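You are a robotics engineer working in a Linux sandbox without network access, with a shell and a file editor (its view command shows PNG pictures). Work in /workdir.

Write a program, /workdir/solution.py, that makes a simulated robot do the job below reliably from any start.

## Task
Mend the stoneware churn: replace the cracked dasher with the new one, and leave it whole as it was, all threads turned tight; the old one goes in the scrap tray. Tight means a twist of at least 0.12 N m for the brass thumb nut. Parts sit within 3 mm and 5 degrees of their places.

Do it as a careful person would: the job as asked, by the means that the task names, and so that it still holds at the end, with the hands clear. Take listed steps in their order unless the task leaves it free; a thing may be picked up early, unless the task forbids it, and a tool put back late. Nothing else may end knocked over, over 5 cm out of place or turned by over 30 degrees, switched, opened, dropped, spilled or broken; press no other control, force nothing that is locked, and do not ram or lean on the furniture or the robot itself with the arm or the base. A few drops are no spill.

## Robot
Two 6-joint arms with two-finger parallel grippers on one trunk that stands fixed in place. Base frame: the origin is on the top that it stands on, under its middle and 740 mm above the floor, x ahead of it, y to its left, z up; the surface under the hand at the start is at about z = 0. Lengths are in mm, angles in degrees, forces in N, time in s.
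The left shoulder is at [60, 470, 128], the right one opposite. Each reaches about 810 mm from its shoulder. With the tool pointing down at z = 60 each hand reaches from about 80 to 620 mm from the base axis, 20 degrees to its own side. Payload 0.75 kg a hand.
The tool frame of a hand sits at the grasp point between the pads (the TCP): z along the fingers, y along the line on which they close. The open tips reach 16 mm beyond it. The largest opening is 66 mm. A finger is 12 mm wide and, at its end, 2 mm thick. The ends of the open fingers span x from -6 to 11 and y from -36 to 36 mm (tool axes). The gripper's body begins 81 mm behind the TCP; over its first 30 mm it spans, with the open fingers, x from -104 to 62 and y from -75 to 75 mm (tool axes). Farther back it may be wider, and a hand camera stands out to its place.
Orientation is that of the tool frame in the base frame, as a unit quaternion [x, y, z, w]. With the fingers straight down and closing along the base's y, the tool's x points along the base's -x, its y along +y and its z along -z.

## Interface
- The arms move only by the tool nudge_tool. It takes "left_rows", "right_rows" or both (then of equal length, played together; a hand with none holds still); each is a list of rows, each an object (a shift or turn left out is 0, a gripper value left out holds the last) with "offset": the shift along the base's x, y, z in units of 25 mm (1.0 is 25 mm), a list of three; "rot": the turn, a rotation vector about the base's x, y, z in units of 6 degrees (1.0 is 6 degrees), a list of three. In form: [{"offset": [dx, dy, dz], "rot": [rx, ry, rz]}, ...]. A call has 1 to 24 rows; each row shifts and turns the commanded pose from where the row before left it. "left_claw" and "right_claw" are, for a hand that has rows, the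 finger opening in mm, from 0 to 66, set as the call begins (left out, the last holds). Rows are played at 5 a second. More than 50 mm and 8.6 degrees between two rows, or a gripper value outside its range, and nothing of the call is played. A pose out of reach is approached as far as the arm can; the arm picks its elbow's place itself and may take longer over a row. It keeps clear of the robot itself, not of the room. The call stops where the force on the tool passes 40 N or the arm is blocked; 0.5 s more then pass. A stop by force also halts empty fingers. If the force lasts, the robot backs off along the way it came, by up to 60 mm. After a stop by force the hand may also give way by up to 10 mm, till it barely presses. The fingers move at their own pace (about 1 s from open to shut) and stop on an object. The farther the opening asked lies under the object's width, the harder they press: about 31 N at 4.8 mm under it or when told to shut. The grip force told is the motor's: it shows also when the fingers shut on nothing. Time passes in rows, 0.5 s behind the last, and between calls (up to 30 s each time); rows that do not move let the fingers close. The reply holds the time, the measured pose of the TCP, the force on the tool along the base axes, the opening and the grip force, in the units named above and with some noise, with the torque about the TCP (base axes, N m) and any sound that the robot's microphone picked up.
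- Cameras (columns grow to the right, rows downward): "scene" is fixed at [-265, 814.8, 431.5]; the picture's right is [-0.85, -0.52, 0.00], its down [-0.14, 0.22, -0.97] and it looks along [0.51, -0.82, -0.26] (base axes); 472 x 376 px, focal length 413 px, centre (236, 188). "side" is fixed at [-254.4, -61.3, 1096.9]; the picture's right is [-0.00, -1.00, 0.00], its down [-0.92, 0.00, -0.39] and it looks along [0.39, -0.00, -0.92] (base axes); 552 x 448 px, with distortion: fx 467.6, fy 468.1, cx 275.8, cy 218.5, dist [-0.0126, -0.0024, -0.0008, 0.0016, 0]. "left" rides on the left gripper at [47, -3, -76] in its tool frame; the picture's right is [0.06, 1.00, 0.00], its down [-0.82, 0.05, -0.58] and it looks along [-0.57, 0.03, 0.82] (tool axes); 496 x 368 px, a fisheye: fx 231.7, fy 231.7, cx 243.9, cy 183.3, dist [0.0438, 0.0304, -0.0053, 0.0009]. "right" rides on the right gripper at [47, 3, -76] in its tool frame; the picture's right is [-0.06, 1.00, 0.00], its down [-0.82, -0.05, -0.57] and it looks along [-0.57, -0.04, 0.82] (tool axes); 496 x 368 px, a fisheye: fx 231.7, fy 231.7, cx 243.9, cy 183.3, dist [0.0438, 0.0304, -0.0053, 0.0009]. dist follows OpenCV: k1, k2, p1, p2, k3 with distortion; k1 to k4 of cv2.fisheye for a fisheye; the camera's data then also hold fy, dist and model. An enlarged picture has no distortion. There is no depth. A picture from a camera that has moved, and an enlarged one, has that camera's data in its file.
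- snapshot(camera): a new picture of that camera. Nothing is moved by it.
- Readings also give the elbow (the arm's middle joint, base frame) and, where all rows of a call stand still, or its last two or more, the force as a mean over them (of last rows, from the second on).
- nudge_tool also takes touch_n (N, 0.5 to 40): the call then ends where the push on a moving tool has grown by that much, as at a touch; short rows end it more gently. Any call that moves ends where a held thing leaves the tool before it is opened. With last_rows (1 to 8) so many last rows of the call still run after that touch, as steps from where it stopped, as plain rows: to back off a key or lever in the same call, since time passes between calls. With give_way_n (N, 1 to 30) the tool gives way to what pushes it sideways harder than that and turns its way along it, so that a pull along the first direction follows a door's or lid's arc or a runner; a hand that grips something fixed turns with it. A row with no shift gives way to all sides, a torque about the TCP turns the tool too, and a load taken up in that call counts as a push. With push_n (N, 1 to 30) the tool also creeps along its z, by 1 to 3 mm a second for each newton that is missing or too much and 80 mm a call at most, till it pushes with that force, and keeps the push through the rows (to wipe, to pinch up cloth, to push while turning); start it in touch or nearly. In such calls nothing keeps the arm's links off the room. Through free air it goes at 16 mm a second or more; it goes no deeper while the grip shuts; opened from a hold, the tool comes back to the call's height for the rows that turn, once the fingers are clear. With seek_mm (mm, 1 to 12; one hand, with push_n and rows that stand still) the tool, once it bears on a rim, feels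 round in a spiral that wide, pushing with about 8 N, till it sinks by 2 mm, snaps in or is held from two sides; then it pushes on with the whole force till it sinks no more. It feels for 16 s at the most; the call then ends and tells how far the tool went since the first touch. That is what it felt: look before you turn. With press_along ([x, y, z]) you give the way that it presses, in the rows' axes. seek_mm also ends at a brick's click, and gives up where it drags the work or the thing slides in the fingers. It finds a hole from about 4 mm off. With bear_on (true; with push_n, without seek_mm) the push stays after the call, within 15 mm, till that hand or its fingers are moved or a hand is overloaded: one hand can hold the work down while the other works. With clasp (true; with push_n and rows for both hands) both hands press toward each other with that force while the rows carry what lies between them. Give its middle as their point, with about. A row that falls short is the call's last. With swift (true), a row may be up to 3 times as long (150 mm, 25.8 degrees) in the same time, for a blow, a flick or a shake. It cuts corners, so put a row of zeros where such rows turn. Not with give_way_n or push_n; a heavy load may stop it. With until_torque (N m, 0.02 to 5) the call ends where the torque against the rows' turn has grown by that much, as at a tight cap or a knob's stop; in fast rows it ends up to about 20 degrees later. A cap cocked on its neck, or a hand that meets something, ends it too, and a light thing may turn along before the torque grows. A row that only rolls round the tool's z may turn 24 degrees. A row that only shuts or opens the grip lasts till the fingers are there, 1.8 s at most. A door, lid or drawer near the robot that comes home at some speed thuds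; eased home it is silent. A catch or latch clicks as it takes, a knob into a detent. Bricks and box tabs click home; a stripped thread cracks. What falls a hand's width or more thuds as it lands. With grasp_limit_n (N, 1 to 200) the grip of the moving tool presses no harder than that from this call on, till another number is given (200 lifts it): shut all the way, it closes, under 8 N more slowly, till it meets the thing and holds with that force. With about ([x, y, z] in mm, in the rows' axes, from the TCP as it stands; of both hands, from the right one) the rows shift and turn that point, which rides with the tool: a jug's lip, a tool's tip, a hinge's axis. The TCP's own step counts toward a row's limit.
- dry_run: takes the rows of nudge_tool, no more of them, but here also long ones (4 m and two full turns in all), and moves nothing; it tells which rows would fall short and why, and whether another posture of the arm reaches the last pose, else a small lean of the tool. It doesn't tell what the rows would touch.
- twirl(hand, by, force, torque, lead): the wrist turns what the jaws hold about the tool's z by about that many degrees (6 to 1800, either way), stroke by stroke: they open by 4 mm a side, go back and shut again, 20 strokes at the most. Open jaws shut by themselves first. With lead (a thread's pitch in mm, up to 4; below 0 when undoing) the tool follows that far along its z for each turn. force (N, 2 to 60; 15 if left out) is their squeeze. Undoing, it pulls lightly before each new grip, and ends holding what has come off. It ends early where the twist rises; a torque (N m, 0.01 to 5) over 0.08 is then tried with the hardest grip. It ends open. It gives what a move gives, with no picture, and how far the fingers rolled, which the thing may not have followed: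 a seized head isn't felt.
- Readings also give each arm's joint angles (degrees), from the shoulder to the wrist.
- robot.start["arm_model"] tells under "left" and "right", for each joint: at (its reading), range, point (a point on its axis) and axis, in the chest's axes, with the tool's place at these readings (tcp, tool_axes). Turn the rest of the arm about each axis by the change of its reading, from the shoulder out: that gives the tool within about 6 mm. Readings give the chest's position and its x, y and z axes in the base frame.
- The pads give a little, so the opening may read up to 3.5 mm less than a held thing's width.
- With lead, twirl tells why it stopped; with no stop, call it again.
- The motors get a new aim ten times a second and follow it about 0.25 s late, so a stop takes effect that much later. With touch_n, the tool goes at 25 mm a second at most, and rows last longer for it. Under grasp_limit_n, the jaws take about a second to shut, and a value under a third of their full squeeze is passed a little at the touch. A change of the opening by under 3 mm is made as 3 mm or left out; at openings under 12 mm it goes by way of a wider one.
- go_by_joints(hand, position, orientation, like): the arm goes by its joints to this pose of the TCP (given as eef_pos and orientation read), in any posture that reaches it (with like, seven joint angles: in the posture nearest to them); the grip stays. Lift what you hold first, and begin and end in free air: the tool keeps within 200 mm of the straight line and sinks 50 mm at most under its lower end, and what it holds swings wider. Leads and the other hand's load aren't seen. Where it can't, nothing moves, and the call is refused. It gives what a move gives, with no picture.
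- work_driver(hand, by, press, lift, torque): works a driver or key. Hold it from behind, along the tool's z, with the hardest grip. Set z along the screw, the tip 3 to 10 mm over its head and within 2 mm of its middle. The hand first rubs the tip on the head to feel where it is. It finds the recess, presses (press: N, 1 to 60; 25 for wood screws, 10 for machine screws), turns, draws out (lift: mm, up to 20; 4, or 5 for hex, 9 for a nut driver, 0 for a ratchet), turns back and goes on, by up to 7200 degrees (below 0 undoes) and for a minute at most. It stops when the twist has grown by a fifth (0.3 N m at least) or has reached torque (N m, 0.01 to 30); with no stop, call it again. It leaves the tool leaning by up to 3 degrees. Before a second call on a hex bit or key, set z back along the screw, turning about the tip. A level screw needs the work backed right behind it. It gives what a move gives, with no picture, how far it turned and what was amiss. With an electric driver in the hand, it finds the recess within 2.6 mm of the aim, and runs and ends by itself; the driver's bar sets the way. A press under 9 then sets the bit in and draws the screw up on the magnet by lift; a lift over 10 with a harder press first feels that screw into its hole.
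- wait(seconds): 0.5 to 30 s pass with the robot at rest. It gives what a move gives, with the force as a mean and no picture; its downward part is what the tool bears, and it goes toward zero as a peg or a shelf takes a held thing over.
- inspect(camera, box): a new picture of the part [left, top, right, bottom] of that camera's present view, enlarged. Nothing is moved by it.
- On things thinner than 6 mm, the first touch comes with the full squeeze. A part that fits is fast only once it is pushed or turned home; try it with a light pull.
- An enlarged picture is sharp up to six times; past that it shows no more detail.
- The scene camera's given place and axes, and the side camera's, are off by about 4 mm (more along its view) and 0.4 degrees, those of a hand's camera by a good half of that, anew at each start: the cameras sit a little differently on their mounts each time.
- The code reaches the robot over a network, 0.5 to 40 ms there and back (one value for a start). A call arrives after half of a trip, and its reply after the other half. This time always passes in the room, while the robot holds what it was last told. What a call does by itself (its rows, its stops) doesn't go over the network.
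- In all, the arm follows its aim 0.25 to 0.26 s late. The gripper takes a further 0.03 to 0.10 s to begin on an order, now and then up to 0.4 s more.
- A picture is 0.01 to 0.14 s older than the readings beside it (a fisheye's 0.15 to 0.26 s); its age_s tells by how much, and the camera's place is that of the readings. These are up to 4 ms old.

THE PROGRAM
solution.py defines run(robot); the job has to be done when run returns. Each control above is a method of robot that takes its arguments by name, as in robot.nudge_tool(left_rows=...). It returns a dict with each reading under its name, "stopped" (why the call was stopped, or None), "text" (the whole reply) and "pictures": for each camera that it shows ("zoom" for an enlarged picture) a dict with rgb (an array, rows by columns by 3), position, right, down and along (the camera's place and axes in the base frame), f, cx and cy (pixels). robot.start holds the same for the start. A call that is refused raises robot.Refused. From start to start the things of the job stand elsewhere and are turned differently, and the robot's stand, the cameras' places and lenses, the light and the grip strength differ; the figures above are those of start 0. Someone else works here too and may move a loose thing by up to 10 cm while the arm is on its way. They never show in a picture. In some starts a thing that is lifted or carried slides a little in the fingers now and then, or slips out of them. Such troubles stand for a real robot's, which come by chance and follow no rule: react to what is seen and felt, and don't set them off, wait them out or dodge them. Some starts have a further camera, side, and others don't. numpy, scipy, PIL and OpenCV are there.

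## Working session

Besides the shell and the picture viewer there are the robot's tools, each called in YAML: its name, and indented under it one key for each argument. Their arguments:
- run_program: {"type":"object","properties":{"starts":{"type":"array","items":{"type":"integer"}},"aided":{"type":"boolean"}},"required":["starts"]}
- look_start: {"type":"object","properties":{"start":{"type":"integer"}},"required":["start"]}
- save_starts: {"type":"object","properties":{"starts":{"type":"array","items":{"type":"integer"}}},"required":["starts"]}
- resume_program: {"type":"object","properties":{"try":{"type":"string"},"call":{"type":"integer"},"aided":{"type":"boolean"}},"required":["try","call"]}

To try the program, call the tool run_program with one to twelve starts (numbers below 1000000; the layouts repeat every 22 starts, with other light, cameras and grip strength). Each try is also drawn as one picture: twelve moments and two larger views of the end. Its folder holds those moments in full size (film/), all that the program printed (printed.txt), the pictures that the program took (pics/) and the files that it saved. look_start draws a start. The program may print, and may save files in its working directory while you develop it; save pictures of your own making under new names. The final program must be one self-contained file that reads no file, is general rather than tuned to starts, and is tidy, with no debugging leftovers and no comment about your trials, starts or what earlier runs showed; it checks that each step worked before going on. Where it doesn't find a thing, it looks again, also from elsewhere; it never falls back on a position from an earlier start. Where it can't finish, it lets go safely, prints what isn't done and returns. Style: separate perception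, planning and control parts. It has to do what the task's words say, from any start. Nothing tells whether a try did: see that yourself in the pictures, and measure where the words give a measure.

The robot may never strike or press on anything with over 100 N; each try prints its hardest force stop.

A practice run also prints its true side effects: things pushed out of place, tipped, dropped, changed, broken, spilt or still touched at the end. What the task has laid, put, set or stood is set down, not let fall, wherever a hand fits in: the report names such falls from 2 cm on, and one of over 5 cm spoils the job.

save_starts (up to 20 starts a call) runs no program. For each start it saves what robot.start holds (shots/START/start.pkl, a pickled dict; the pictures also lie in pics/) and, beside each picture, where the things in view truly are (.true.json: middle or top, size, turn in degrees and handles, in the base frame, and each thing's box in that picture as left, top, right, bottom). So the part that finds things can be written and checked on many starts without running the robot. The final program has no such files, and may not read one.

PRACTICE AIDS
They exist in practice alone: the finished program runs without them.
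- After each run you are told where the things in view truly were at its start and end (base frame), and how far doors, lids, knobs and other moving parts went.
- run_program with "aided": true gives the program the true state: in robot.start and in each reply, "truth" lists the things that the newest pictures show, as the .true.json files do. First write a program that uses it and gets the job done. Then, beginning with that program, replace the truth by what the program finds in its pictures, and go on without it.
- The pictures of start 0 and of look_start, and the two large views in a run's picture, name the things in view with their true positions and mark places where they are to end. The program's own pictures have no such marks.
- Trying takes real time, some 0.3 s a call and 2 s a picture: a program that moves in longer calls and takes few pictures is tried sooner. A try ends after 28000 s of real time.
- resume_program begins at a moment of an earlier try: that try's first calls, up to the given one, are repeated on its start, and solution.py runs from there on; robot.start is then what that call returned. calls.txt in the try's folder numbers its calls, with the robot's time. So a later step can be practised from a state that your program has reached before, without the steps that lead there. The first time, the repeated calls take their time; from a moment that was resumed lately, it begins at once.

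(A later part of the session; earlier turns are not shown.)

```bash
cd /workdir/dev; python - < /tmp/e1.py; cat src/70_job.py
```

```text
# ============================================================================
# Control: the job
# ============================================================================

class Job:
    STROKE = 300.0   # of the wrist on the nut
    PITCH = 1.0      # of its thread
    THREAD = 6.0     # the height by which the nut rises till it is free
    TIGHT = 0.25     # N m; well over what is asked, since friction blurs the reading
    ASIDE = 0.3      # of the wrist's axis from what it turns
    PLAY = 6.0       # of the crank on the hexagon
    BELOW = {"lid": "new dasher", "crank": "new dasher", "nut": "crank"}   # the part that each is lined up with
    LAST_LEDGE = 123.0   # below this height of its foot, nothing is left for a part to catch on
    TRIES = 6        # of each step

    def __init__(self, robot):
        self.scene = Scene(World(robot.start))
        self.planner = Planner(self.scene)
        self.arms = {hand: Arm(robot, self.scene, self.planner, hand) for hand in HANDS}
        self.troubles = (Trouble, robot.Refused)
        self.active = None
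        self.missing = {}    # things that have to be found again, and where they were
        self.home_yaw = {}   # of the parts on the churn, as they were
        self.undone = 0.0    # the height by which the strokes have raised the nut

    def use(self, hand):
        """Give one arm the table: the other goes aside."""
        if self.active not in (None, hand):
            self.arms[self.active].travel(self.planner.station(self.active), claw=66)
        self.active = hand
        return self.arms.get(hand)

    def churn_arm(self):
        return self.use(self.planner.nearest_hand(self.scene.pose("churn")))

    # ---- looking ----

    def look_round(self):
        """Pictures of the whole table, from both hands."""
        sights = []
        for hand in sorted(HANDS, key=lambda hand: hand != self.active):
            for station in ((65, 400), (105, 220, -10), (55, 220, -10), ()):
                self.use(hand).travel(self.planner.station(hand, *station), claw=66)
                sights.append(self.arms[hand].sight())
        return sights

    def survey(self):
        """Find all things, and learn the errors of both arms on the churn."""
        scene = self.scene
        for hand, arm in self.arms.items():
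            arm.travel(self.planner.station(hand), claw=66)
        sights = self.look_round()
        scene.map_table(sights)
        for name in ("old dasher", "lid", "crank", "nut"):
            scene.ride(name, "churn", upright(z=KINDS[name].seat), loose=False)
        sights += self.search("churn", scene.propose(sights, "churn", 4))
        sights += self.search("churn", [scene.pose("churn")], next(hand for hand in HANDS if hand != self.active))
        scene.map_table(sights)
        for place in scene.propose(sights, "leaflet", 1):
            scene.stand("leaflet", place, 5)
        self.search("tray", scene.propose(sights, "tray", 3))
        self.search("new dasher", scene.propose(sights, "new dasher", 4))

    def search(self, name, places, hand=None):
        """Look for a thing from above at some likely places, and from beside them; the likeliest come first."""
        sights = []
        for k, side in sorted(product(range(len(places)), (0, 1, -1)), key=lambda view: view[0] + 0.9 * abs(view[1])):
            arm = self.use(hand or self.planner.nearest_hand(places[k]))
            shift = side * (190 if self.scene.held(arm.hand) else 90)
            arm.travel(self.planner.overlook(arm.hand, places[k], shift), claw=66)
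            sights.append(arm.sight())
            if (self.scene.find if hand else self.scene.spot)(sights[-1], name):
                self.missing.pop(name, None)
                return sights
        raise Trouble(f"the {name} isn't to be seen")

    def check(self, arm, name):
        """Look at a standing thing from where the hand is. If it was moved, the plan is void."""
        before, sight = self.scene.pose(name), arm.sight()
        if not self.scene.spot(sight, name):
            self.missing[name] = before
            raise Trouble(f"the {name} doesn't show where it was")
        if norm((self.scene.pose(name) - before)[:2, 3]) > 25:
            raise Trouble(f"the {name} has moved")
        return sight

    def regard(self, arm, name, near, claw=None):
        """Go to a good view of a standing thing, near a pose, and check it."""
        arm.travel(self.planner.viewpoint(Sight(arm.hand, arm.reading, claw or arm.opening, arm.lens), name, near), claw)
        return self.check(arm, name)

    def gauge(self, arm, name, sight=None):
        """Measure how a part sits on the churn or in the hand."""
        if self.scene.carrier(name) == arm.hand:
            self.feel(arm, name)
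        if not self.scene.measure(sight or arm.sight(name), name):
            raise Trouble(f"the {name} doesn't show where it should")
        return self.scene.riding[name][1]

    @staticmethod
    def feel(arm, name):
        if not arm.holds(name):
            raise Trouble(f"the fingers don't hold the {name}")

    def get_to_know_churn(self):
        """Close looks with the hand turned three ways tell the churn, its parts and the wrist apart."""
        arm = self.churn_arm()
        for roll, height in ((70, 215), (0, 205), (-70, 205)):
            churn = self.scene.pose("churn")
            arm.travel(frame(apply(churn, height * UP), hand_axes(self.planner.inward(arm.hand, churn) + roll)), claw=50)
            sight = self.check(arm, "churn")
            for name in ("crank", "lid", "nut"):
                self.home_yaw[name] = yaw_of(self.gauge(arm, name, sight))
        self.home_yaw["new dasher"] = self.home_yaw["crank"]
        self.scene.ride("old dasher", "churn", upright(z=KINDS["old dasher"].seat, yaw=self.home_yaw["crank"]), loose=False)

    # ---- taking and leaving ----

    def take_hold(self, arm, name, grasp):
        """Close the fingers on a part, with the hand turned as in a planned grasp."""
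        scene, kind = self.scene, KINDS[name]
        seated, planned = scene.carrier(name) == "churn", scene.pose(name)

        def goal():
            T = scene.pose(name)
            turned = upright(yaw=yaw_of(T) - yaw_of(planned) if name == "crank" else 0)
            return frame(apply(T, kind.grip * UP)) @ turned @ frame(-apply(planned, kind.grip * UP)) @ grasp

        stroke = Stroke(arm, grasp[:3, 2])
        if seated:
            self.regard(arm, "churn", backed(grasp, 55), kind.opening)
            if norm(log6(inv(arm.pose) @ backed(goal(), 55))) > 20:
                arm.travel(backed(goal(), 55))
                scene.observe(arm.sight(), "churn")
            if not kind.top:
                self.gauge(arm, name)
        else:
            arm.travel(backed(goal(), 70), kind.opening)
            self.check(arm, name)
            stroke.run(goal(), 25, tolerance=32)
            arm.pause()
            self.check(arm, name)
        if not stroke.run(goal(), 25) and stroke.gap(goal()) > 3:
            raise Trouble(f"the fingers didn't get down round the {name}")
        stroke.line_up(goal(), 1.0 if name == "nut" else 1.6)
        arm.relax(claw=0)
        self.feel(arm, name)

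    def lift(self, arm, name):
        """Raise the part that the fingers have closed on, until it is free."""
        scene, start = self.scene, arm.pose
        height = ROD_TOP + 14 - scene.riding[name][1][2, 3] if name in scene.riding else 45
        stroke = Stroke(arm, UP)
        if not stroke.run(raised(start, height), 4, 7, height - 5):
            raise Trouble(f"the {name} doesn't come off")
        scene.ride(name, arm.hand, inv(start) @ scene.pose(name))
        if not stroke.run(raised(start, height + 20), 22, 10, 20):
            raise Trouble(f"the {name} catches on its way up")
        arm.pause()
        self.gauge(arm, name)

    def let_go(self, arm, name):
        arm.relax()
        arm.move(backed(arm.pose, 60), before=3, after=2, claw=KINDS[name].opening)

    def placing(self, arm, name, place, support):
        options = self.planner.placings(arm.hand, name, self.scene.riding[name][1], place, support)
        if not options:
            raise Trouble(f"the hand can't bring the {name} to its place")
        return options[0][1]

    def set_down(self, arm, name, place, support):
        """Stand the held part on the table or in the tray."""
        scene = self.scene
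        if support == "tray":
            self.regard(arm, "tray", raised(self.placing(arm, name, place, support), 130))
            place = raised(scene.pose("tray"), TRAY_FLOOR)
        goal = self.placing(arm, name, place, support)
        arm.travel(raised(goal, 50))
        place = goal @ scene.riding[name][1]
        self.feel(arm, name)
        scene.measure(arm.sight(name), name)
        goal = place @ inv(scene.riding[name][1])
        stroke = Stroke(arm, -UP)
        if not stroke.run(goal, 25, tolerance=9):
            raise Trouble(f"something is under the {name}")
        stroke.run(raised(goal, -5), 3, 3)
        self.feel(arm, name)
        left_at = scene.pose(name)
        scene.stand(name, upright(*left_at[:2, 3], place[2, 3], yaw_of(left_at)), 2)
        self.let_go(arm, name)
        self.check(arm, name)

    def seat_pose(self, name):
        """Where a part belongs, lined up with what it goes over."""
        scene, kind = self.scene, KINDS[name]
        churn = scene.pose("churn")
        place = churn @ upright(z=kind.seat, yaw=self.home_yaw.get(name, 0))
        if name in self.BELOW:
            below = nearest_turn(scene.pose(self.BELOW[name]), place, 180)
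            middle = apply(below, (KINDS["crank"].seat - KINDS[self.BELOW[name]].seat) * UP)
            place = upright(*middle[:2], place[2, 3], yaw_of(below if name == "crank" else place))
        return upright(*place[:3, 3], yaw_of(place))

    def rest(self, name):
        """How far above its seat a part is left."""
        return self.THREAD if name == "nut" else 0.0

    def fit_on(self, arm, name):
        """Lower the held part over the rod until it is on its seat; the nut only until it sits on the thread."""
        scene, kind = self.scene, KINDS[name]
        entry, hover = kind.entry - kind.seat, ROD_TOP + 14 - kind.seat
        rest = self.rest(name)
        goal = self.placing(arm, name, self.seat_pose(name), "churn")
        turned = upright(yaw=yaw_of(inv(self.seat_pose(name)) @ goal @ scene.riding[name][1]))

        def aim():
            offset = scene.riding[name][1]
            return nearest_turn(self.seat_pose(name) @ turned, goal @ offset, kind.period) @ inv(offset)

        self.regard(arm, "churn", raised(goal, hover + 10))
        if name in self.BELOW:
            scene.measure(arm.sight(self.BELOW[name]), self.BELOW[name])
        arm.travel(raised(aim(), hover))
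        self.gauge(arm, name)
        scene.observe(arm.sight(), "churn")
        goal = aim()
        stroke = Stroke(arm, -UP, scene.riding[name][1][:3, 3])
        stroke.run(raised(goal, entry + 4), 8)
        stroke.line_up(goal, 0.4 if name in ("crank", "nut") else 0.7)
        twist = 4 if name == "crank" else 0
        if (stroke.work_in(raised(goal, max(self.LAST_LEDGE - kind.seat, rest + 2)), 2, twist)
                and stroke.work_in(raised(goal, max(rest + 2, 6)), 16, twist)):
            stroke.run(raised(goal, rest - 4), 3, 3)
        self.feel(arm, name)
        if stroke.gap(goal) > rest + 3:
            raise Trouble(f"the {name} didn't go down to its seat")
        left_at = inv(scene.pose("churn")) @ scene.pose(name)
        scene.ride(name, "churn", upright(*apply(inv(scene.pose("churn")), self.seat_pose(name)[:3, 3] + rest * UP), yaw_of(left_at)))
        scene.world.loosen("churn", [1.5, 1.5, 0, 0, 0, 1])
        self.let_go(arm, name)
        self.check(arm, "churn")
        self.gauge(arm, name)

    def target(self, name, where):
        if where == "churn":
            return self.seat_pose(name), where
        if where == "tray":
            return raised(self.scene.pose("tray"), TRAY_FLOOR), where
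        return self.planner.parking(name, self.planner.nearest_hand(self.scene.pose("churn"))), None

    def arrived(self, name, where):
        scene = self.scene
        if where == "churn":
            return scene.seated(name, self.rest(name))
        return name in scene.standing and (where == "table" or scene.in_tray(scene.pose(name)))

    def bring(self, name, where):
        """Bring a part to the churn, the tray or the table, if need be by way of a place between the hands."""
        for _ in range(4):
            if self.arrived(name, where):
                return
            hand, grasp, (place, support) = self.planner.next_leg(name, self.target(name, where))
            arm = self.use(hand)
            if grasp is not None:
                self.take_hold(arm, name, grasp)
                self.lift(arm, name)
            if support == "churn":
                self.fit_on(arm, name)
            else:
                self.set_down(arm, name, place, support)
        raise Trouble(f"the {name} didn't get to the {where}")

    # ---- turning ----

    def over_nut(self, arm, roll):
        nut = self.scene.pose("nut")
        return KINDS["nut"].grasp(nut, hand_axes(self.planner.inward(arm.hand, nut) + roll), self.ASIDE)

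    def turn_nut(self, arm, angle, **options):
        """Turn the held nut, following its thread. Tells whether the wrist went all the way."""
        start = polar(arm.link, arm.reading)[3]
        ran = arm.roll(angle, rise=self.PITCH * angle / 360, **options)
        height = self.scene.height("nut") + self.PITCH * (polar(arm.link, arm.reading)[3] - start) / 360
        middle = self.scene.riding["nut"][1][:2, 3]
        self.scene.ride("nut", "churn", upright(*middle, KINDS["nut"].seat + np.clip(height, 0, self.THREAD)))
        if height < 1.5:
            self.scene.loose.add("crank")
        self.feel(arm, "nut")
        return ran

    def regrip_nut(self, arm, roll):
        """Let go of the nut, turn the wrist back, look, and take it again: lightly while it runs free."""
        arm.roll(roll - polar(arm.link, arm.reading)[3], before=2, after=1, claw=KINDS["nut"].opening)
        self.scene.world.loosen("churn", [0.7, 0.7, 0, 0, 0, 1])
        self.gauge(arm, "nut", self.check(arm, "churn"))
        stroke, goal = Stroke(arm, -UP), raised(self.over_nut(arm, roll), 1)
        for _ in range(4):
            if abs(stroke.gap(goal)) > 2.5:
                stroke.step(goal, stroke.gap(goal), lean=1.2)
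            elif norm(stroke.miss(goal)) > 1:
                stroke.step(goal, 0, lean=1.2)
        arm.relax()
        arm.grip(12 if 0.9 < self.scene.height("nut") < self.THREAD - 1.2 or roll > 0 and self.scene.height("nut") > 0.9 else 200)
        self.feel(arm, "nut")

    def undo_nut(self):
        """Turn the nut till it has been seen near the end of its thread, and one stroke more; then lift it."""
        if not self.scene.seated("nut", self.THREAD):
            return
        arm = self.churn_arm()
        self.take_hold(arm, "nut", self.over_nut(arm, -self.STROKE / 2))
        for _ in range(14):
            last = self.scene.height("nut") > self.THREAD - 1.2
            self.turn_nut(arm, self.STROKE)
            self.undone += self.PITCH * self.STROKE / 360
            if last and self.undone > self.THREAD + 0.5:
                self.lift(arm, "nut")
                return
            self.regrip_nut(arm, -self.STROKE / 2)
        raise Trouble("the nut doesn't come up its thread")

    def wind_up(self, arm):
        """Turn the nut on by degrees. Tells whether it then bears the full twist."""
        for _ in range(12):
            arm.pause()
            if arm.torque[2] > self.TIGHT:
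                return True
            if polar(arm.link, arm.reading)[3] < -162:
                break
            arm.roll(-2.5)
        return False

    def tighten_nut(self):
        self.bring("nut", "churn")
        arm = self.churn_arm()
        self.take_hold(arm, "nut", self.over_nut(arm, self.STROKE / 2))
        for _ in range(16):
            ran = self.turn_nut(arm, -self.STROKE, step=22 if self.scene.height("nut") > 2.2 else 8, until_torque=0.12)
            if not ran and self.wind_up(arm):
                break
            self.regrip_nut(arm, self.STROKE / 2)
        else:
            raise Trouble("the nut doesn't get tight")
        self.let_go(arm, "nut")
        self.check(arm, "churn")
        self.gauge(arm, "nut")
        if not self.scene.seated("nut"):
            raise Trouble("the nut is stuck above its seat")

    def turn_crank_home(self):
        """Turn the crank to where it pointed; going a little past leaves the dasher in line with it."""
        self.bring("crank", "churn")
        for _ in range(4):
            off = wrap(self.home_yaw["crank"] - yaw_of(self.scene.riding["crank"][1]))
            if abs(off) < 2.5:
                return
            arm, crank = self.churn_arm(), self.scene.pose("crank")
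            angle = off + np.sign(off) * self.PLAY
            grasps = [(cost + (polar(arm.link, T)[3] + angle) ** 2 / 9000, T)
                      for cost, T in self.planner.grasps(arm.hand, "crank", crank, "churn", 0)
                      if abs(polar(arm.link, T)[3] + angle) < 163]
            if not grasps:
                raise Trouble("the hand can't turn the crank")
            self.take_hold(arm, "crank", KINDS["crank"].grasp(crank, min(grasps, key=first)[1][:3, :3], self.ASIDE))
            arm.roll(angle, step=8)
            arm.roll(off - angle)
            for name in ("crank", "new dasher"):
                offset = self.scene.riding[name][1]
                self.scene.ride(name, "churn", upright(yaw=self.home_yaw["crank"] - yaw_of(offset)) @ offset)
            self.let_go(arm, "crank")
            self.check(arm, "churn")
            self.gauge(arm, "crank")
        raise Trouble("the crank doesn't point where it did")

    def look_over(self):
        """See that the crank still points the right way and that all parts are on their seats."""
        arm = self.churn_arm()
        self.regard(arm, "churn", backed(self.over_nut(arm, 0), 55), 50)
        self.gauge(arm, "crank")
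        self.turn_crank_home()
        for name in ("lid", "crank", "nut"):
            self.gauge(arm, name)
            if not self.scene.seated(name):
                raise Trouble(f"the {name} isn't on its seat")

    # ---- after trouble ----

    def attempt(self, step, part=None):
        """Do a step; after trouble draw back, find what is amiss, and take it up again. Tells whether it was done."""
        for count in range(self.TRIES):
            try:
                if count:
                    self.recover(part)
                step()
                return True
            except self.troubles as trouble:
                print(f"Setback: {trouble}.")
        return False

    def recover(self, part):
        if self.active:
            self.withdraw(self.arms[self.active])
        for name in dict.fromkeys([*self.missing, *filter(None, [part])]):
            self.locate(name)

    def withdraw(self, arm):
        """Draw the hand back from its work. A part that it still holds is kept."""
        scene, name = self.scene, self.scene.held(arm.hand)
        arm.reset_order()
        if name and arm.holds(name):
            T = scene.pose(name)
            rise = (ROD_TOP + 20 if scene.over_churn(T) else 50) - T[2, 3]
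            arm.relax()
            if not Stroke(arm, UP).work_in(raised(arm.pose, rise), 12):
                raise Trouble(f"the {name} is stuck")
            return
        if name:
            self.missing[name] = scene.pose(name)
            scene.forget(name)
        arm.relax(claw=min(arm.opening + 16, 66) if arm.shut else None)
        if arm.pose[2, 3] < 240:
            Stroke(arm, -arm.pose[:3, 2]).run(backed(arm.pose, 70), 25, 12, 10)

    def locate(self, name):
        """Find a thing afresh: in the hand, on the churn, near where it was, or anywhere on the table."""
        scene = self.scene
        if scene.carrier(name) in HANDS:
            if not scene.measure(self.arms[scene.carrier(name)].sight(name), name):
                self.bring(name, "table")
            return
        last = self.missing[name] if name in self.missing else self.missing.setdefault(name, scene.pose(name))
        if KINDS[name].seat and scene.over_churn(last) and self.find_on_churn(name):
            del self.missing[name]
            return
        try:
            self.search(name, [last])
        except Trouble:
            self.search(name, scene.propose(self.look_round(), name, 3))

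    def find_on_churn(self, name):
        """Look at the churn from above, with the hand turned three ways, for a part that may have fallen on it."""
        scene, arm = self.scene, self.churn_arm()
        for roll in (0, 70, -70):
            scene.forget(name)
            churn = scene.pose("churn")
            above = frame(apply(churn, 215 * UP), hand_axes(self.planner.inward(arm.hand, churn) + roll))
            sight = self.regard(arm, "churn", above, 66)
            if scene.find_on_churn(sight, name) and scene.measure(arm.sight(name), name):
                return True
        scene.forget(name)
        return False

    def finish(self):
        """Set down whatever is still held, and take the hands clear."""
        for hand, arm in self.arms.items():
            name = self.scene.held(hand)
            if hand == self.active and (name or arm.pose[2, 3] < 200):
                self.withdraw(arm)
            if name and arm.holds(name):
                self.bring(name, "table")
        self.use(None)


def run(robot):
    job = Job(robot)

    def moving(name, where):
        return f"bring the {name} to the {where}", partial(job.bring, name, where), name

    steps = [
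        ("find the things", job.survey, None),
        ("measure the churn", job.get_to_know_churn, None),
        ("undo the nut", job.undo_nut, "nut"),
        moving("nut", "table"), moving("crank", "table"), moving("lid", "table"), moving("old dasher", "tray"),
        moving("new dasher", "churn"), moving("lid", "churn"),
        ("put the crank back as it was", job.turn_crank_home, "crank"),
        ("put the nut on and tighten it", job.tighten_nut, "nut"),
        ("look the churn over", job.look_over, None)]
    while steps and job.attempt(*steps[0][1:]):
        del steps[0]
    left = [text for text, _, _ in steps] + ["take the hands clear"] * (not job.attempt(job.finish))
    print(f"Not done: {'; '.join(left)}." if left else "The churn is mended.")
```

```bash
cd /workdir/dev; cat src/30_estimate.py src/40_scene.py
```

```text
# ============================================================================
# Perception: where the hands and the things truly are
# ============================================================================

class Linkage:
    """The joints of one arm, found in closed form from the pose of its tool."""

    def __init__(self, start, hand):
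        model = start["arm_model"][hand]
        chest = frame(start["chest position"], np.array(start["chest axes"], float).T)
        points = apply(chest, list(model["point"]) + [model["tcp"]])
        self.shoulder = points[1]
        self.upper, self.fore, self.hand = norm(np.diff(points[1::2], axis=0))

    def wrist(self, T):
        return T[:3, 3] - self.hand * T[:3, 2]

    def joints(self, T):
        """A point on each joint's axis, and the axes."""
        wrist = self.wrist(T)
        span = wrist - self.shoulder
        length = min(norm(span), self.upper + self.fore - 1)
        across = unit(np.cross(UP, span))
        along = (length ** 2 + self.upper ** 2 - self.fore ** 2) / (2 * length)
        elbow = self.shoulder + along * unit(span) + np.sqrt(self.upper ** 2 - along ** 2) * np.cross(unit(span), across)
        fore = unit(wrist - elbow)
        return ([self.shoulder, self.shoulder, elbow, wrist, wrist, wrist],
                [UP, across, across, fore, unit(np.cross(fore, T[:3, 2])), T[:3, 2]])

    def angles(self, T):
        """The angles of the joints, each from some zero."""
        points, (_, across, _, fore, hinge, along) = self.joints(T)
        upper = points[2] - points[1]
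        turns = (((0, 1, 0), across, UP), (UP, upper, across), (upper, fore, across),
                 (across, hinge, fore), (fore, along, hinge), (hinge, T[:3, 1], along))
        return np.degrees([np.arctan2(np.cross(a, b) @ axis, np.dot(a, b)) for a, b, axis in turns])

    def slack(self, T):
        """The middle and half the width of the range by which an order may lead each joint without moving it."""
        out = norm((self.wrist(T) - self.shoulder)[:2])
        return np.array([[0, (185 - out) / 220, -0.25, 0, 0, 0], [0.25, 0.2 + out / 420, 0.45, 0.3, 0.4, 0]])

    def stretch(self, T):
        """The share of the arm's length that a pose needs. The sag takes up some of it."""
        return norm(self.wrist(T) - self.shoulder + 18 * UP) / (self.upper + self.fore)

    def strain(self, T):
        """How awkward a pose is for the arm; infinite if it is out of range."""
        span, stretch = self.wrist(T) - self.shoulder, self.stretch(T)
        if stretch > 0.985 or norm(span) < 190 or norm(span[:2]) < 125:
            return np.inf
        _, (_, across, _, fore, hinge, along) = self.joints(T)
        pitch, twist, roll = np.degrees(np.arccos(np.clip([fore @ along, across @ hinge, hinge @ T[:3, 1]], -1, 1)))
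        if not 24 < pitch < 120 or twist > 75 or roll > 163:
            return np.inf
        return max(stretch - 0.9, 0) * 12 + twist / 60 + (roll / 180) ** 2

    def bent(self, T, offsets):
        """Where the tool is if the joints are off their readings by these angles."""
        result = np.eye(4)
        for point, axis, offset in zip(*self.joints(T), offsets):
            axes = turn(axis * offset)
            result = result @ frame(point - axes @ point, axes)
        return result @ T


class World:
    """A Kalman filter over the errors of both arms and the poses of the things that stand about.

    Each arm has six joint offsets, a shift of its readings, and the pose of its camera on the tool.
    Each thing has a pose. All are kept as changes to a reference.
    """
    ARM_DOUBT = [1.5, 1.5, 1.5, 2.0, 2.0, 4.0, 4.0, 2.0, 1.0]
    MOUNT_DOUBT = [0.25, 0.25, 0.4, 0.15, 0.15, 0.15]

    def __init__(self, start):
        self.links = {hand: Linkage(start, hand) for hand in HANDS}
        self.state, self.doubt = np.zeros(0), np.zeros((0, 0))
        self.slots, self.reference = {}, {}

    def enter(self, name, reference, deviations):
        """Add an entry to the filter, or begin it anew."""
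        if name not in self.slots:
            self.slots[name] = np.arange(len(deviations)) + len(self.state)
            self.state = np.pad(self.state, (0, len(deviations)))
            self.doubt = np.pad(self.doubt, (0, len(deviations)))
        slot = self.slots[name]
        self.reference[name], self.state[slot] = reference, 0
        self.doubt[slot, :] = self.doubt[:, slot] = 0
        self.doubt[slot, slot] = np.square(deviations)

    def enter_arm(self, hand, mount):
        self.enter(hand, None, self.ARM_DOUBT)
        self.enter(hand + " camera", mount, self.MOUNT_DOUBT)

    def pose(self, name, state=None):
        return self.reference[name] @ exp6((self.state if state is None else state)[self.slots[name]])

    def tool(self, hand, reading, state=None):
        """The true pose of a tool whose pose is read."""
        errors = (self.state if state is None else state)[self.slots[hand]]
        return frame(errors[6:]) @ self.links[hand].bent(reading, errors[:6])

    def reading_at(self, hand, goal):
        """The pose that is read when the tool truly is at the goal."""
        reading = goal
        for _ in range(4):
            reading = reading @ inv(self.tool(hand, reading)) @ goal
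        return reading

    def camera(self, hand, reading, state=None):
        return self.tool(hand, reading, state) @ self.pose(hand + " camera", state)

    def expect(self, hand, reading, name):
        """The pose of a thing in a hand's camera, and its derivative by the state."""
        def relative(state):
            return inv(self.camera(hand, reading, state)) @ self.pose(name, state)

        T = relative(self.state)
        slopes = np.zeros((6, len(self.state)))
        for i in np.concatenate([self.slots[key] for key in (hand, hand + " camera", name)]):
            state = self.state.copy()
            state[i] += SMALL_STEP
            slopes[:, i] = log6(inv(T) @ relative(state)) / SMALL_STEP
        return T, slopes

    def loosen(self, name, deviations):
        slot = self.slots[name][:len(deviations)]
        self.doubt[slot, slot] += np.square(deviations)

    def learn(self, sight, name, fit):
        """Move towards a fit that was made with a loose guess, unless it can't be true."""
        guess, slopes = self.expect(sight.hand, sight.reading, name)
        change = log6(inv(guess) @ nearest_turn(fit.pose, guess, KINDS[name].period))
        weight = np.linalg.inv(slopes @ self.doubt @ slopes.T + fit.doubt + model_doubt(name, guess))
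        plausible = change @ weight @ change < 40
        if plausible:
            self.state = self.state + self.doubt @ slopes.T @ weight @ change
        return plausible

    def observe(self, sight, name, shape, blockers):
        """Fit a thing where it is expected and, if its outline matches, learn from it."""
        saved = self.state.copy()
        for final in (False, True):
            guess, slopes = self.expect(sight.hand, sight.reading, name)
            doubt = slopes @ self.doubt @ slopes.T + model_doubt(name, guess)
            fit = (sight.view.fit if final else sight.view.fit_in_depth)(shape, guess, doubt, blockers)
            change = log6(inv(guess) @ fit.pose)
            gain = self.doubt @ slopes.T @ np.linalg.inv(doubt)
            self.state = self.state + gain @ change
            if fit.good and (final or norm(change) < 2):
                self.doubt = self.doubt - gain @ (doubt - fit.doubt) @ gain.T
                return fit
        self.state = saved
        return fit


def model_doubt(name, T):
    """What the filter leaves unexplained in a pose: most along the line of sight, and for small things."""
    pivot, size = KINDS[name].grip * UP, np.sqrt(KINDS[name].shape.edges[:, :3].var(0).sum())
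    sight = inv(T)[:3, 3] - pivot
    doubt = covariance([0.1 + 0.002 * norm(sight)] * 3, [0.3 + 3 / size] * 3)
    doubt[:3, :3] += np.outer(sight, sight) * (0.003 + 0.1 / size) ** 2
    return turning_about(pivot, doubt)
# ============================================================================
# Perception: finding the things, and keeping track of them
# ============================================================================

TABLE_GREEN = np.array([0.77, 1.0, 0.58])
CELL = 5.0
GRID = np.stack(np.meshgrid(np.arange(-400, 720, CELL), np.arange(-750, 755, CELL), indexing="ij"), -1)


class Sight(NamedTuple):
    """A picture from a hand's camera, with the readings of that hand."""
    hand: str
    reading: np.ndarray
    opening: float
    view: View


class Scene:
    """Where all things are. A thing stands on the table, and is in the filter, or rides on the churn or in a hand."""

    def __init__(self, world):
        self.world = world
        self.standing = []
        self.riding = {}    # name: carrier, and pose on it
        self.loose = set()  # riders that haven't been measured since they were moved
        self.readings = {}  # the newest of each hand
        self.balance = {}   # for each camera, the gains that take out its colour cast
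        self.room = self.table = None

    def pose(self, name):
        if name in HANDS:
            return self.world.tool(name, self.readings[name])
        if name in self.riding:
            carrier, offset = self.riding[name]
            return self.pose(carrier) @ offset
        return self.world.pose(name)

    def carrier(self, name):
        return self.riding.get(name, (None,))[0]

    def held(self, hand):
        return next((name for name in self.riding if self.carrier(name) == hand), None)

    def names(self):
        return self.standing + [name for name in self.riding if self.carrier(name) in (*HANDS, *self.standing)]

    def forget(self, name):
        self.riding.pop(name, None)
        self.standing = [other for other in self.standing if other != name]

    def stand(self, name, T, doubt):
        """Note a thing as standing level at about this pose."""
        self.forget(name)
        self.standing.append(name)
        spin = doubt if KINDS[name].period else 0.01
        self.world.enter(name, upright(*T[:3, 3], yaw_of(T)), [doubt, doubt, 0.2, 0.1, 0.1, spin])

    def ride(self, name, carrier, offset, loose=True):
        self.forget(name)
        self.riding[name] = (carrier, offset)
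        (self.loose.add if loose else self.loose.discard)(name)

    def shape(self, name):
        """The shape of a thing with those that ride on it; loose ones only hide it."""
        shape = Shape().add(self.carrier(name) == "churn" and KINDS[name].top or KINDS[name].shape)
        for other, (carrier, offset) in self.riding.items():
            if carrier == name and other in self.loose:
                shape.solids += self.shape(other).placed(offset)
            elif carrier == name:
                shape.add(self.shape(other), offset)
        return shape

    def camera(self, sight):
        return self.world.camera(sight.hand, sight.reading)

    def relative(self, sight, name):
        """The pose of a thing in the camera's frame."""
        if self.carrier(name) == sight.hand:
            return inv(self.world.pose(sight.hand + " camera")) @ self.riding[name][1]
        return inv(self.camera(sight)) @ self.pose(name)

    def blockers(self, sight, name):
        """What may hide a thing and its riders, in the camera's frame."""
        solids = finger_shadow(sight.opening).placed(inv(self.world.pose(sight.hand + " camera")))
        for other in self.names():
            if name not in (other, self.carrier(other)):
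                solids += KINDS[other].shape.placed(self.relative(sight, other))
        return solids + ROBOT.placed(inv(self.camera(sight)))

    def showing(self, sight, name):
        """The points of a thing that should show, in the camera's frame, and their share of its outline."""
        T = self.relative(sight, name)
        points, _, _, seen = sight.view.visible(self.shape(name), T, self.blockers(sight, name))
        return apply(T, points), seen

    def observe(self, sight, name):
        """Check a standing thing in a picture; this also refines its pose and the errors of the arm."""
        self.world.loosen(sight.hand, [0.01] * 6)
        self.world.loosen(name, [0.3, 0.3, 0, 0, 0, 0.3 * bool(KINDS[name].period)])
        fit = self.world.observe(sight, name, self.shape(name), self.blockers(sight, name))
        riders = {other for other in self.riding if self.carrier(other) == name}
        if fit.match > 0.45 and not fit.good and riders - self.loose:
            self.loose |= riders
            return self.observe(sight, name)
        return fit.good

    def slips(self, name):
        """How a part may be off on its carrier: a covariance, the poses that look nearly alike, and larger slips."""
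        kind, (carrier, offset) = KINDS[name], self.riding[name]
        spin = 5 if kind.period else 0.01
        turns = sorted(range(-30, 31, 6), key=abs) if kind.period else [0]
        if carrier == "churn":
            return (covariance(np.repeat(kind.play, (2, 1, 2)), spin), [np.eye(4)],
                    [inv(offset) @ upright(z=offset[2, 3] + z, yaw=yaw_of(offset) + yaw)
                     for z in (0, -3, 3)[:1 if kind.top else 3] for yaw in turns])
        grip, hinge = frame(kind.grip * UP), offset[1, :3]
        moves = [*product([0], (2, -2, -6, -10), (0, -10, 10)), *product((-5, 5), (0, -5), [0])]
        return (turning_about(kind.grip * UP, covariance(1.5, 1.5, 2, 3, 3, spin)),
                [upright(yaw=yaw) for yaw in (0, 90)[:2 if kind.period == 90 else 1]],
                [grip @ frame(side * np.cross(hinge, UP) + z * UP, turn(swing * hinge)) @ inv(grip) @ upright(yaw=yaw)
                 for side, z, swing in moves for yaw in turns])

    def measure(self, sight, name):
        """Measure how a part sits on the churn or in the hand. Tells whether it shows."""
        shape, T, blockers = self.shape(name), self.relative(sight, name), self.blockers(sight, name)
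        doubt, twins, slips = self.slips(name)

        def best(guesses):
            fits = []
            for guess in guesses:
                fits.append(sight.view.fit(shape, guess, doubt, blockers))
                if fits[-1].match > 0.85 and fits[-1].seen > 0.9 * fits[0].seen and len(fits) >= len(twins):
                    break
            return max(fits, key=lambda fit: fit.merit)

        fit = best(T @ twin for twin in twins)
        if fit.match < 0.8:
            slipped = best(T @ slip for slip in slips).pose
            other = best(slipped @ twin for twin in twins)
            fit = other if other.merit > fit.merit + 0.06 else fit
        if norm(log6(inv(T) @ fit.pose)) > 3:
            fit = best([fit.pose])
        if fit.match > 0.6:
            carrier, offset = self.riding[name]
            self.ride(name, carrier, offset @ inv(T) @ fit.pose, loose=False)
        return fit.match > 0.6

    def colours(self, sight):
        return sight.view.colours(self.balance[sight.hand])

    def bare_table(self, sight, name):
        """A map of where the picture should show the bare table, if it weren't for a thing."""
        cells, bare = GRID[::2, ::2], self.table[::2, ::2].copy()
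        points = apply(inv(self.camera(sight)), at_height(cells[bare], 0))
        bare[bare] = ~hidden(points, np.zeros(3), self.blockers(sight, name))
        return cv2.resize(cv2.erode(np.float32(bare), np.ones((3, 3))), GRID.shape[1::-1])

    def evidence(self, sight, layer, z=0.0, bare=None):
        """A layer of the picture, as a map at some height; it may be kept to where the bare table lies behind."""
        camera = self.camera(sight)
        points = apply(inv(camera), np.dstack([GRID, np.full(GRID.shape[:2], z)]))
        pixels = np.where(points[..., 2:] > 0, sight.view.pixels(points), -9)
        result = cv2.remap(layer, np.float32(pixels), None, cv2.INTER_LINEAR)
        if bare is not None:
            behind = camera[:2, 3] + (GRID - camera[:2, 3]) * camera[2, 3] / max(camera[2, 3] - z, 1)
            result *= cv2.remap(bare, np.float32((behind - GRID[0, 0])[..., ::-1] / CELL), None, cv2.INTER_LINEAR)
        return result

    def map_table(self, sights):
        """Note the table's colour, how far it reaches, and how much bare room there is round each cell of it."""
        for hand in HANDS:
            samples = np.vstack([sight.view.table_colours() for sight in sights if sight.hand == hand])
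            self.balance[hand] = TABLE_GREEN / np.median(samples, 0)
        green = np.max([self.evidence(sight, self.colours(sight)["green"]) for sight in sights], 0) > 0.5
        self.room = CELL * cv2.distanceTransform(np.uint8(green), cv2.DIST_L2, 5)
        low, high = np.percentile(GRID[self.room > 30], [0.3, 99.7], axis=0)
        self.table = ((GRID > low - 30) & (GRID < high + 30)).all(-1)

    def free_room(self, without=()):
        """For each cell, how far it lies from the robot's feet and from the things that stand about."""
        feet = np.abs(GRID) * (0, 1) + np.maximum(GRID, 60) * (1, 0)
        room = np.minimum(norm(GRID) - 48, np.where(GRID[..., 0] > -150, norm(feet - (60, 470)) - 100, 999))
        for name in self.standing:
            if name not in without:
                room = np.minimum(room, KINDS[name].distance(self.pose(name), GRID))
        return room

    def propose(self, sights, name, count):
        """The standing poses at which the colours of the pictures speak most for a thing."""
        kind, layers = KINDS[name], []
        views = [(sight, self.colours(sight), self.bare_table(sight, name)) for sight in sights]
        room = self.table * self.free_room((name, "tray") if name == "old dasher" else (name,))
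        for colour, points in kind.marks:
            maps = np.array([self.evidence(sight, colours[colour], points[0, 2], bare) for sight, colours, bare in views])
            if colour == "green":
                layers.append(np.where(np.abs(maps).max(0) > 0.5, 2 * np.maximum(maps.max(0), 0), np.float32(1)))
            else:
                maps = np.array([cv2.dilate(layer, np.ones((3, 3))) for layer in maps]) if kind.thin else maps
                layers.append(maps.sum(0) / np.maximum(np.abs(maps).sum(0), 1))
        yaws = np.arange(0, max(kind.period, 1), 5 if name == "leaflet" else 10)
        scores = np.array([sum(gather(layer, apply(upright(yaw=yaw), points)) for layer, (_, points) in zip(layers, kind.marks))
                           for yaw in yaws])
        scores[:, room < 0.2 * kind.radius] = 0
        poses = []
        while len(poses) < count and scores.max() > 0.35 * (len(layers) + 1):
            k, i, j = np.unravel_index(scores.argmax(), scores.shape)
            poses.append(upright(*GRID[i, j], 0, yaws[k]))
            similar = np.abs(wrap(yaws - yaws[k], max(kind.period, 1))) < (50 if kind.period == 90 else 30)
            scores[similar[:, None, None] & (norm(GRID - GRID[i, j]) < 0.4 * kind.radius + 10)] = 0
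        return poses

    def best_fit(self, sight, name, guesses, doubt):
        """The best of the fits that start from some poses; None if too little shows."""
        shape, blockers, to_camera = self.shape(name), self.blockers(sight, name), inv(self.camera(sight))
        fits = [sight.view.fit(shape, to_camera @ T, doubt, blockers) for T in guesses]
        fits = sorted((fit for fit in fits if fit.seen > 0.35), key=lambda fit: -fit.match)[:6]
        fits = [sight.view.fit(shape, fit.pose, doubt / 4, blockers) for fit in fits]
        return max((fit for fit in fits if fit.seen > 0.45), key=lambda fit: fit.match, default=None)

    def detect(self, sight, name):
        """The fit of a thing standing anywhere in a picture, or None. Its place is found first, then its turn."""
        period, places, fit = KINDS[name].period, self.propose([sight], name, 3), None
        doubt = covariance(6, 6, 5, 1.7, 1.7, 6 if period else 0.01)
        for step in ({90: 15, 180: 45}.get(period, 360), 15):
            yaws = range(0, {0: 1, 90: 90}.get(period, 360), step)
            fit = self.best_fit(sight, name, [T @ upright(yaw=yaw) for T in places for yaw in yaws], doubt)
            if fit is None:
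                return None
            places = [self.camera(sight) @ fit.pose]
        return fit if fit.sure else None

    def find_on_churn(self, sight, name):
        """Search a picture for a part on its seat, or caught above it and askew, and note how it sits."""
        kind, churn = KINDS[name], self.pose("churn")
        heights = [kind.seat] if kind.top else np.arange(kind.seat, ROD_TOP, 6)
        guesses = [churn @ upright(z=z, yaw=yaw) @ frame(axes=turn((0, tilt, 0)))
                   for z in heights for tilt in (0, 13, 26) if tilt == 0 or z > kind.seat
                   for yaw in range(0, 360, 20 if kind.period else 60 if tilt else 360)]
        self.ride(name, "churn", upright(z=kind.seat))
        fit = self.best_fit(sight, name, guesses, covariance(2.5, 2.5, 3, 5, 5, 7 if kind.period else 0.01))
        if fit is None or not fit.sure:
            self.forget(name)
            return False
        self.ride(name, "churn", inv(churn) @ self.camera(sight) @ fit.pose)
        return True

    def find(self, sight, name):
        """Search a picture for a thing, wherever it stands, and note its pose."""
        fit = self.detect(sight, name)
        if fit is None:
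            return False
        T = self.camera(sight) @ fit.pose
        if name in self.standing:
            T = nearest_turn(T, self.pose(name), KINDS[name].period)
        place = upright(*T[:2, 3], TRAY_FLOOR * (name != "tray" and self.in_tray(T)), yaw_of(T))
        if name == "tray":   # its sides are too alike to learn the errors of the arm from it
            self.stand(name, place, 5)
            return True
        if name not in self.standing or not self.world.learn(sight, name, fit):
            self.stand(name, place, 50)
            self.world.learn(sight, name, fit)
        return self.observe(sight, name)

    def spot(self, sight, name):
        """Look for a standing thing in a picture, first where it was."""
        return name in self.standing and name != "tray" and self.observe(sight, name) or self.find(sight, name)

    def in_tray(self, T):
        return "tray" in self.standing and norm((T - self.pose("tray"))[:2, 3]) < 45

    def over_churn(self, T):
        return norm((T - self.pose("churn"))[:2, 3]) < 80

    def height(self, name):
        """How far a part on the churn is above its seat."""
        return self.riding[name][1][2, 3] - KINDS[name].seat

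    def seated(self, name, above=0.0):
        """Whether a part is on the rod, and no higher than this above its seat."""
        if self.carrier(name) != "churn":
            return False
        offset = self.riding[name][1]
        return self.height(name) < above + 2.5 and norm(offset[:2, 3]) < 4.5 and tilt_of(offset) < 10


def gather(layer, points):
    """For each cell of a map, the map's mean over some points round that cell."""
    cells = np.round(points[:, :2] / CELL).astype(int)
    half = np.abs(cells).max()
    kernel = np.zeros((2 * half + 1,) * 2, np.float32)
    np.add.at(kernel, tuple((cells + half).T), 1 / len(points))
    return cv2.filter2D(layer, -1, kernel, borderType=cv2.BORDER_CONSTANT)
```

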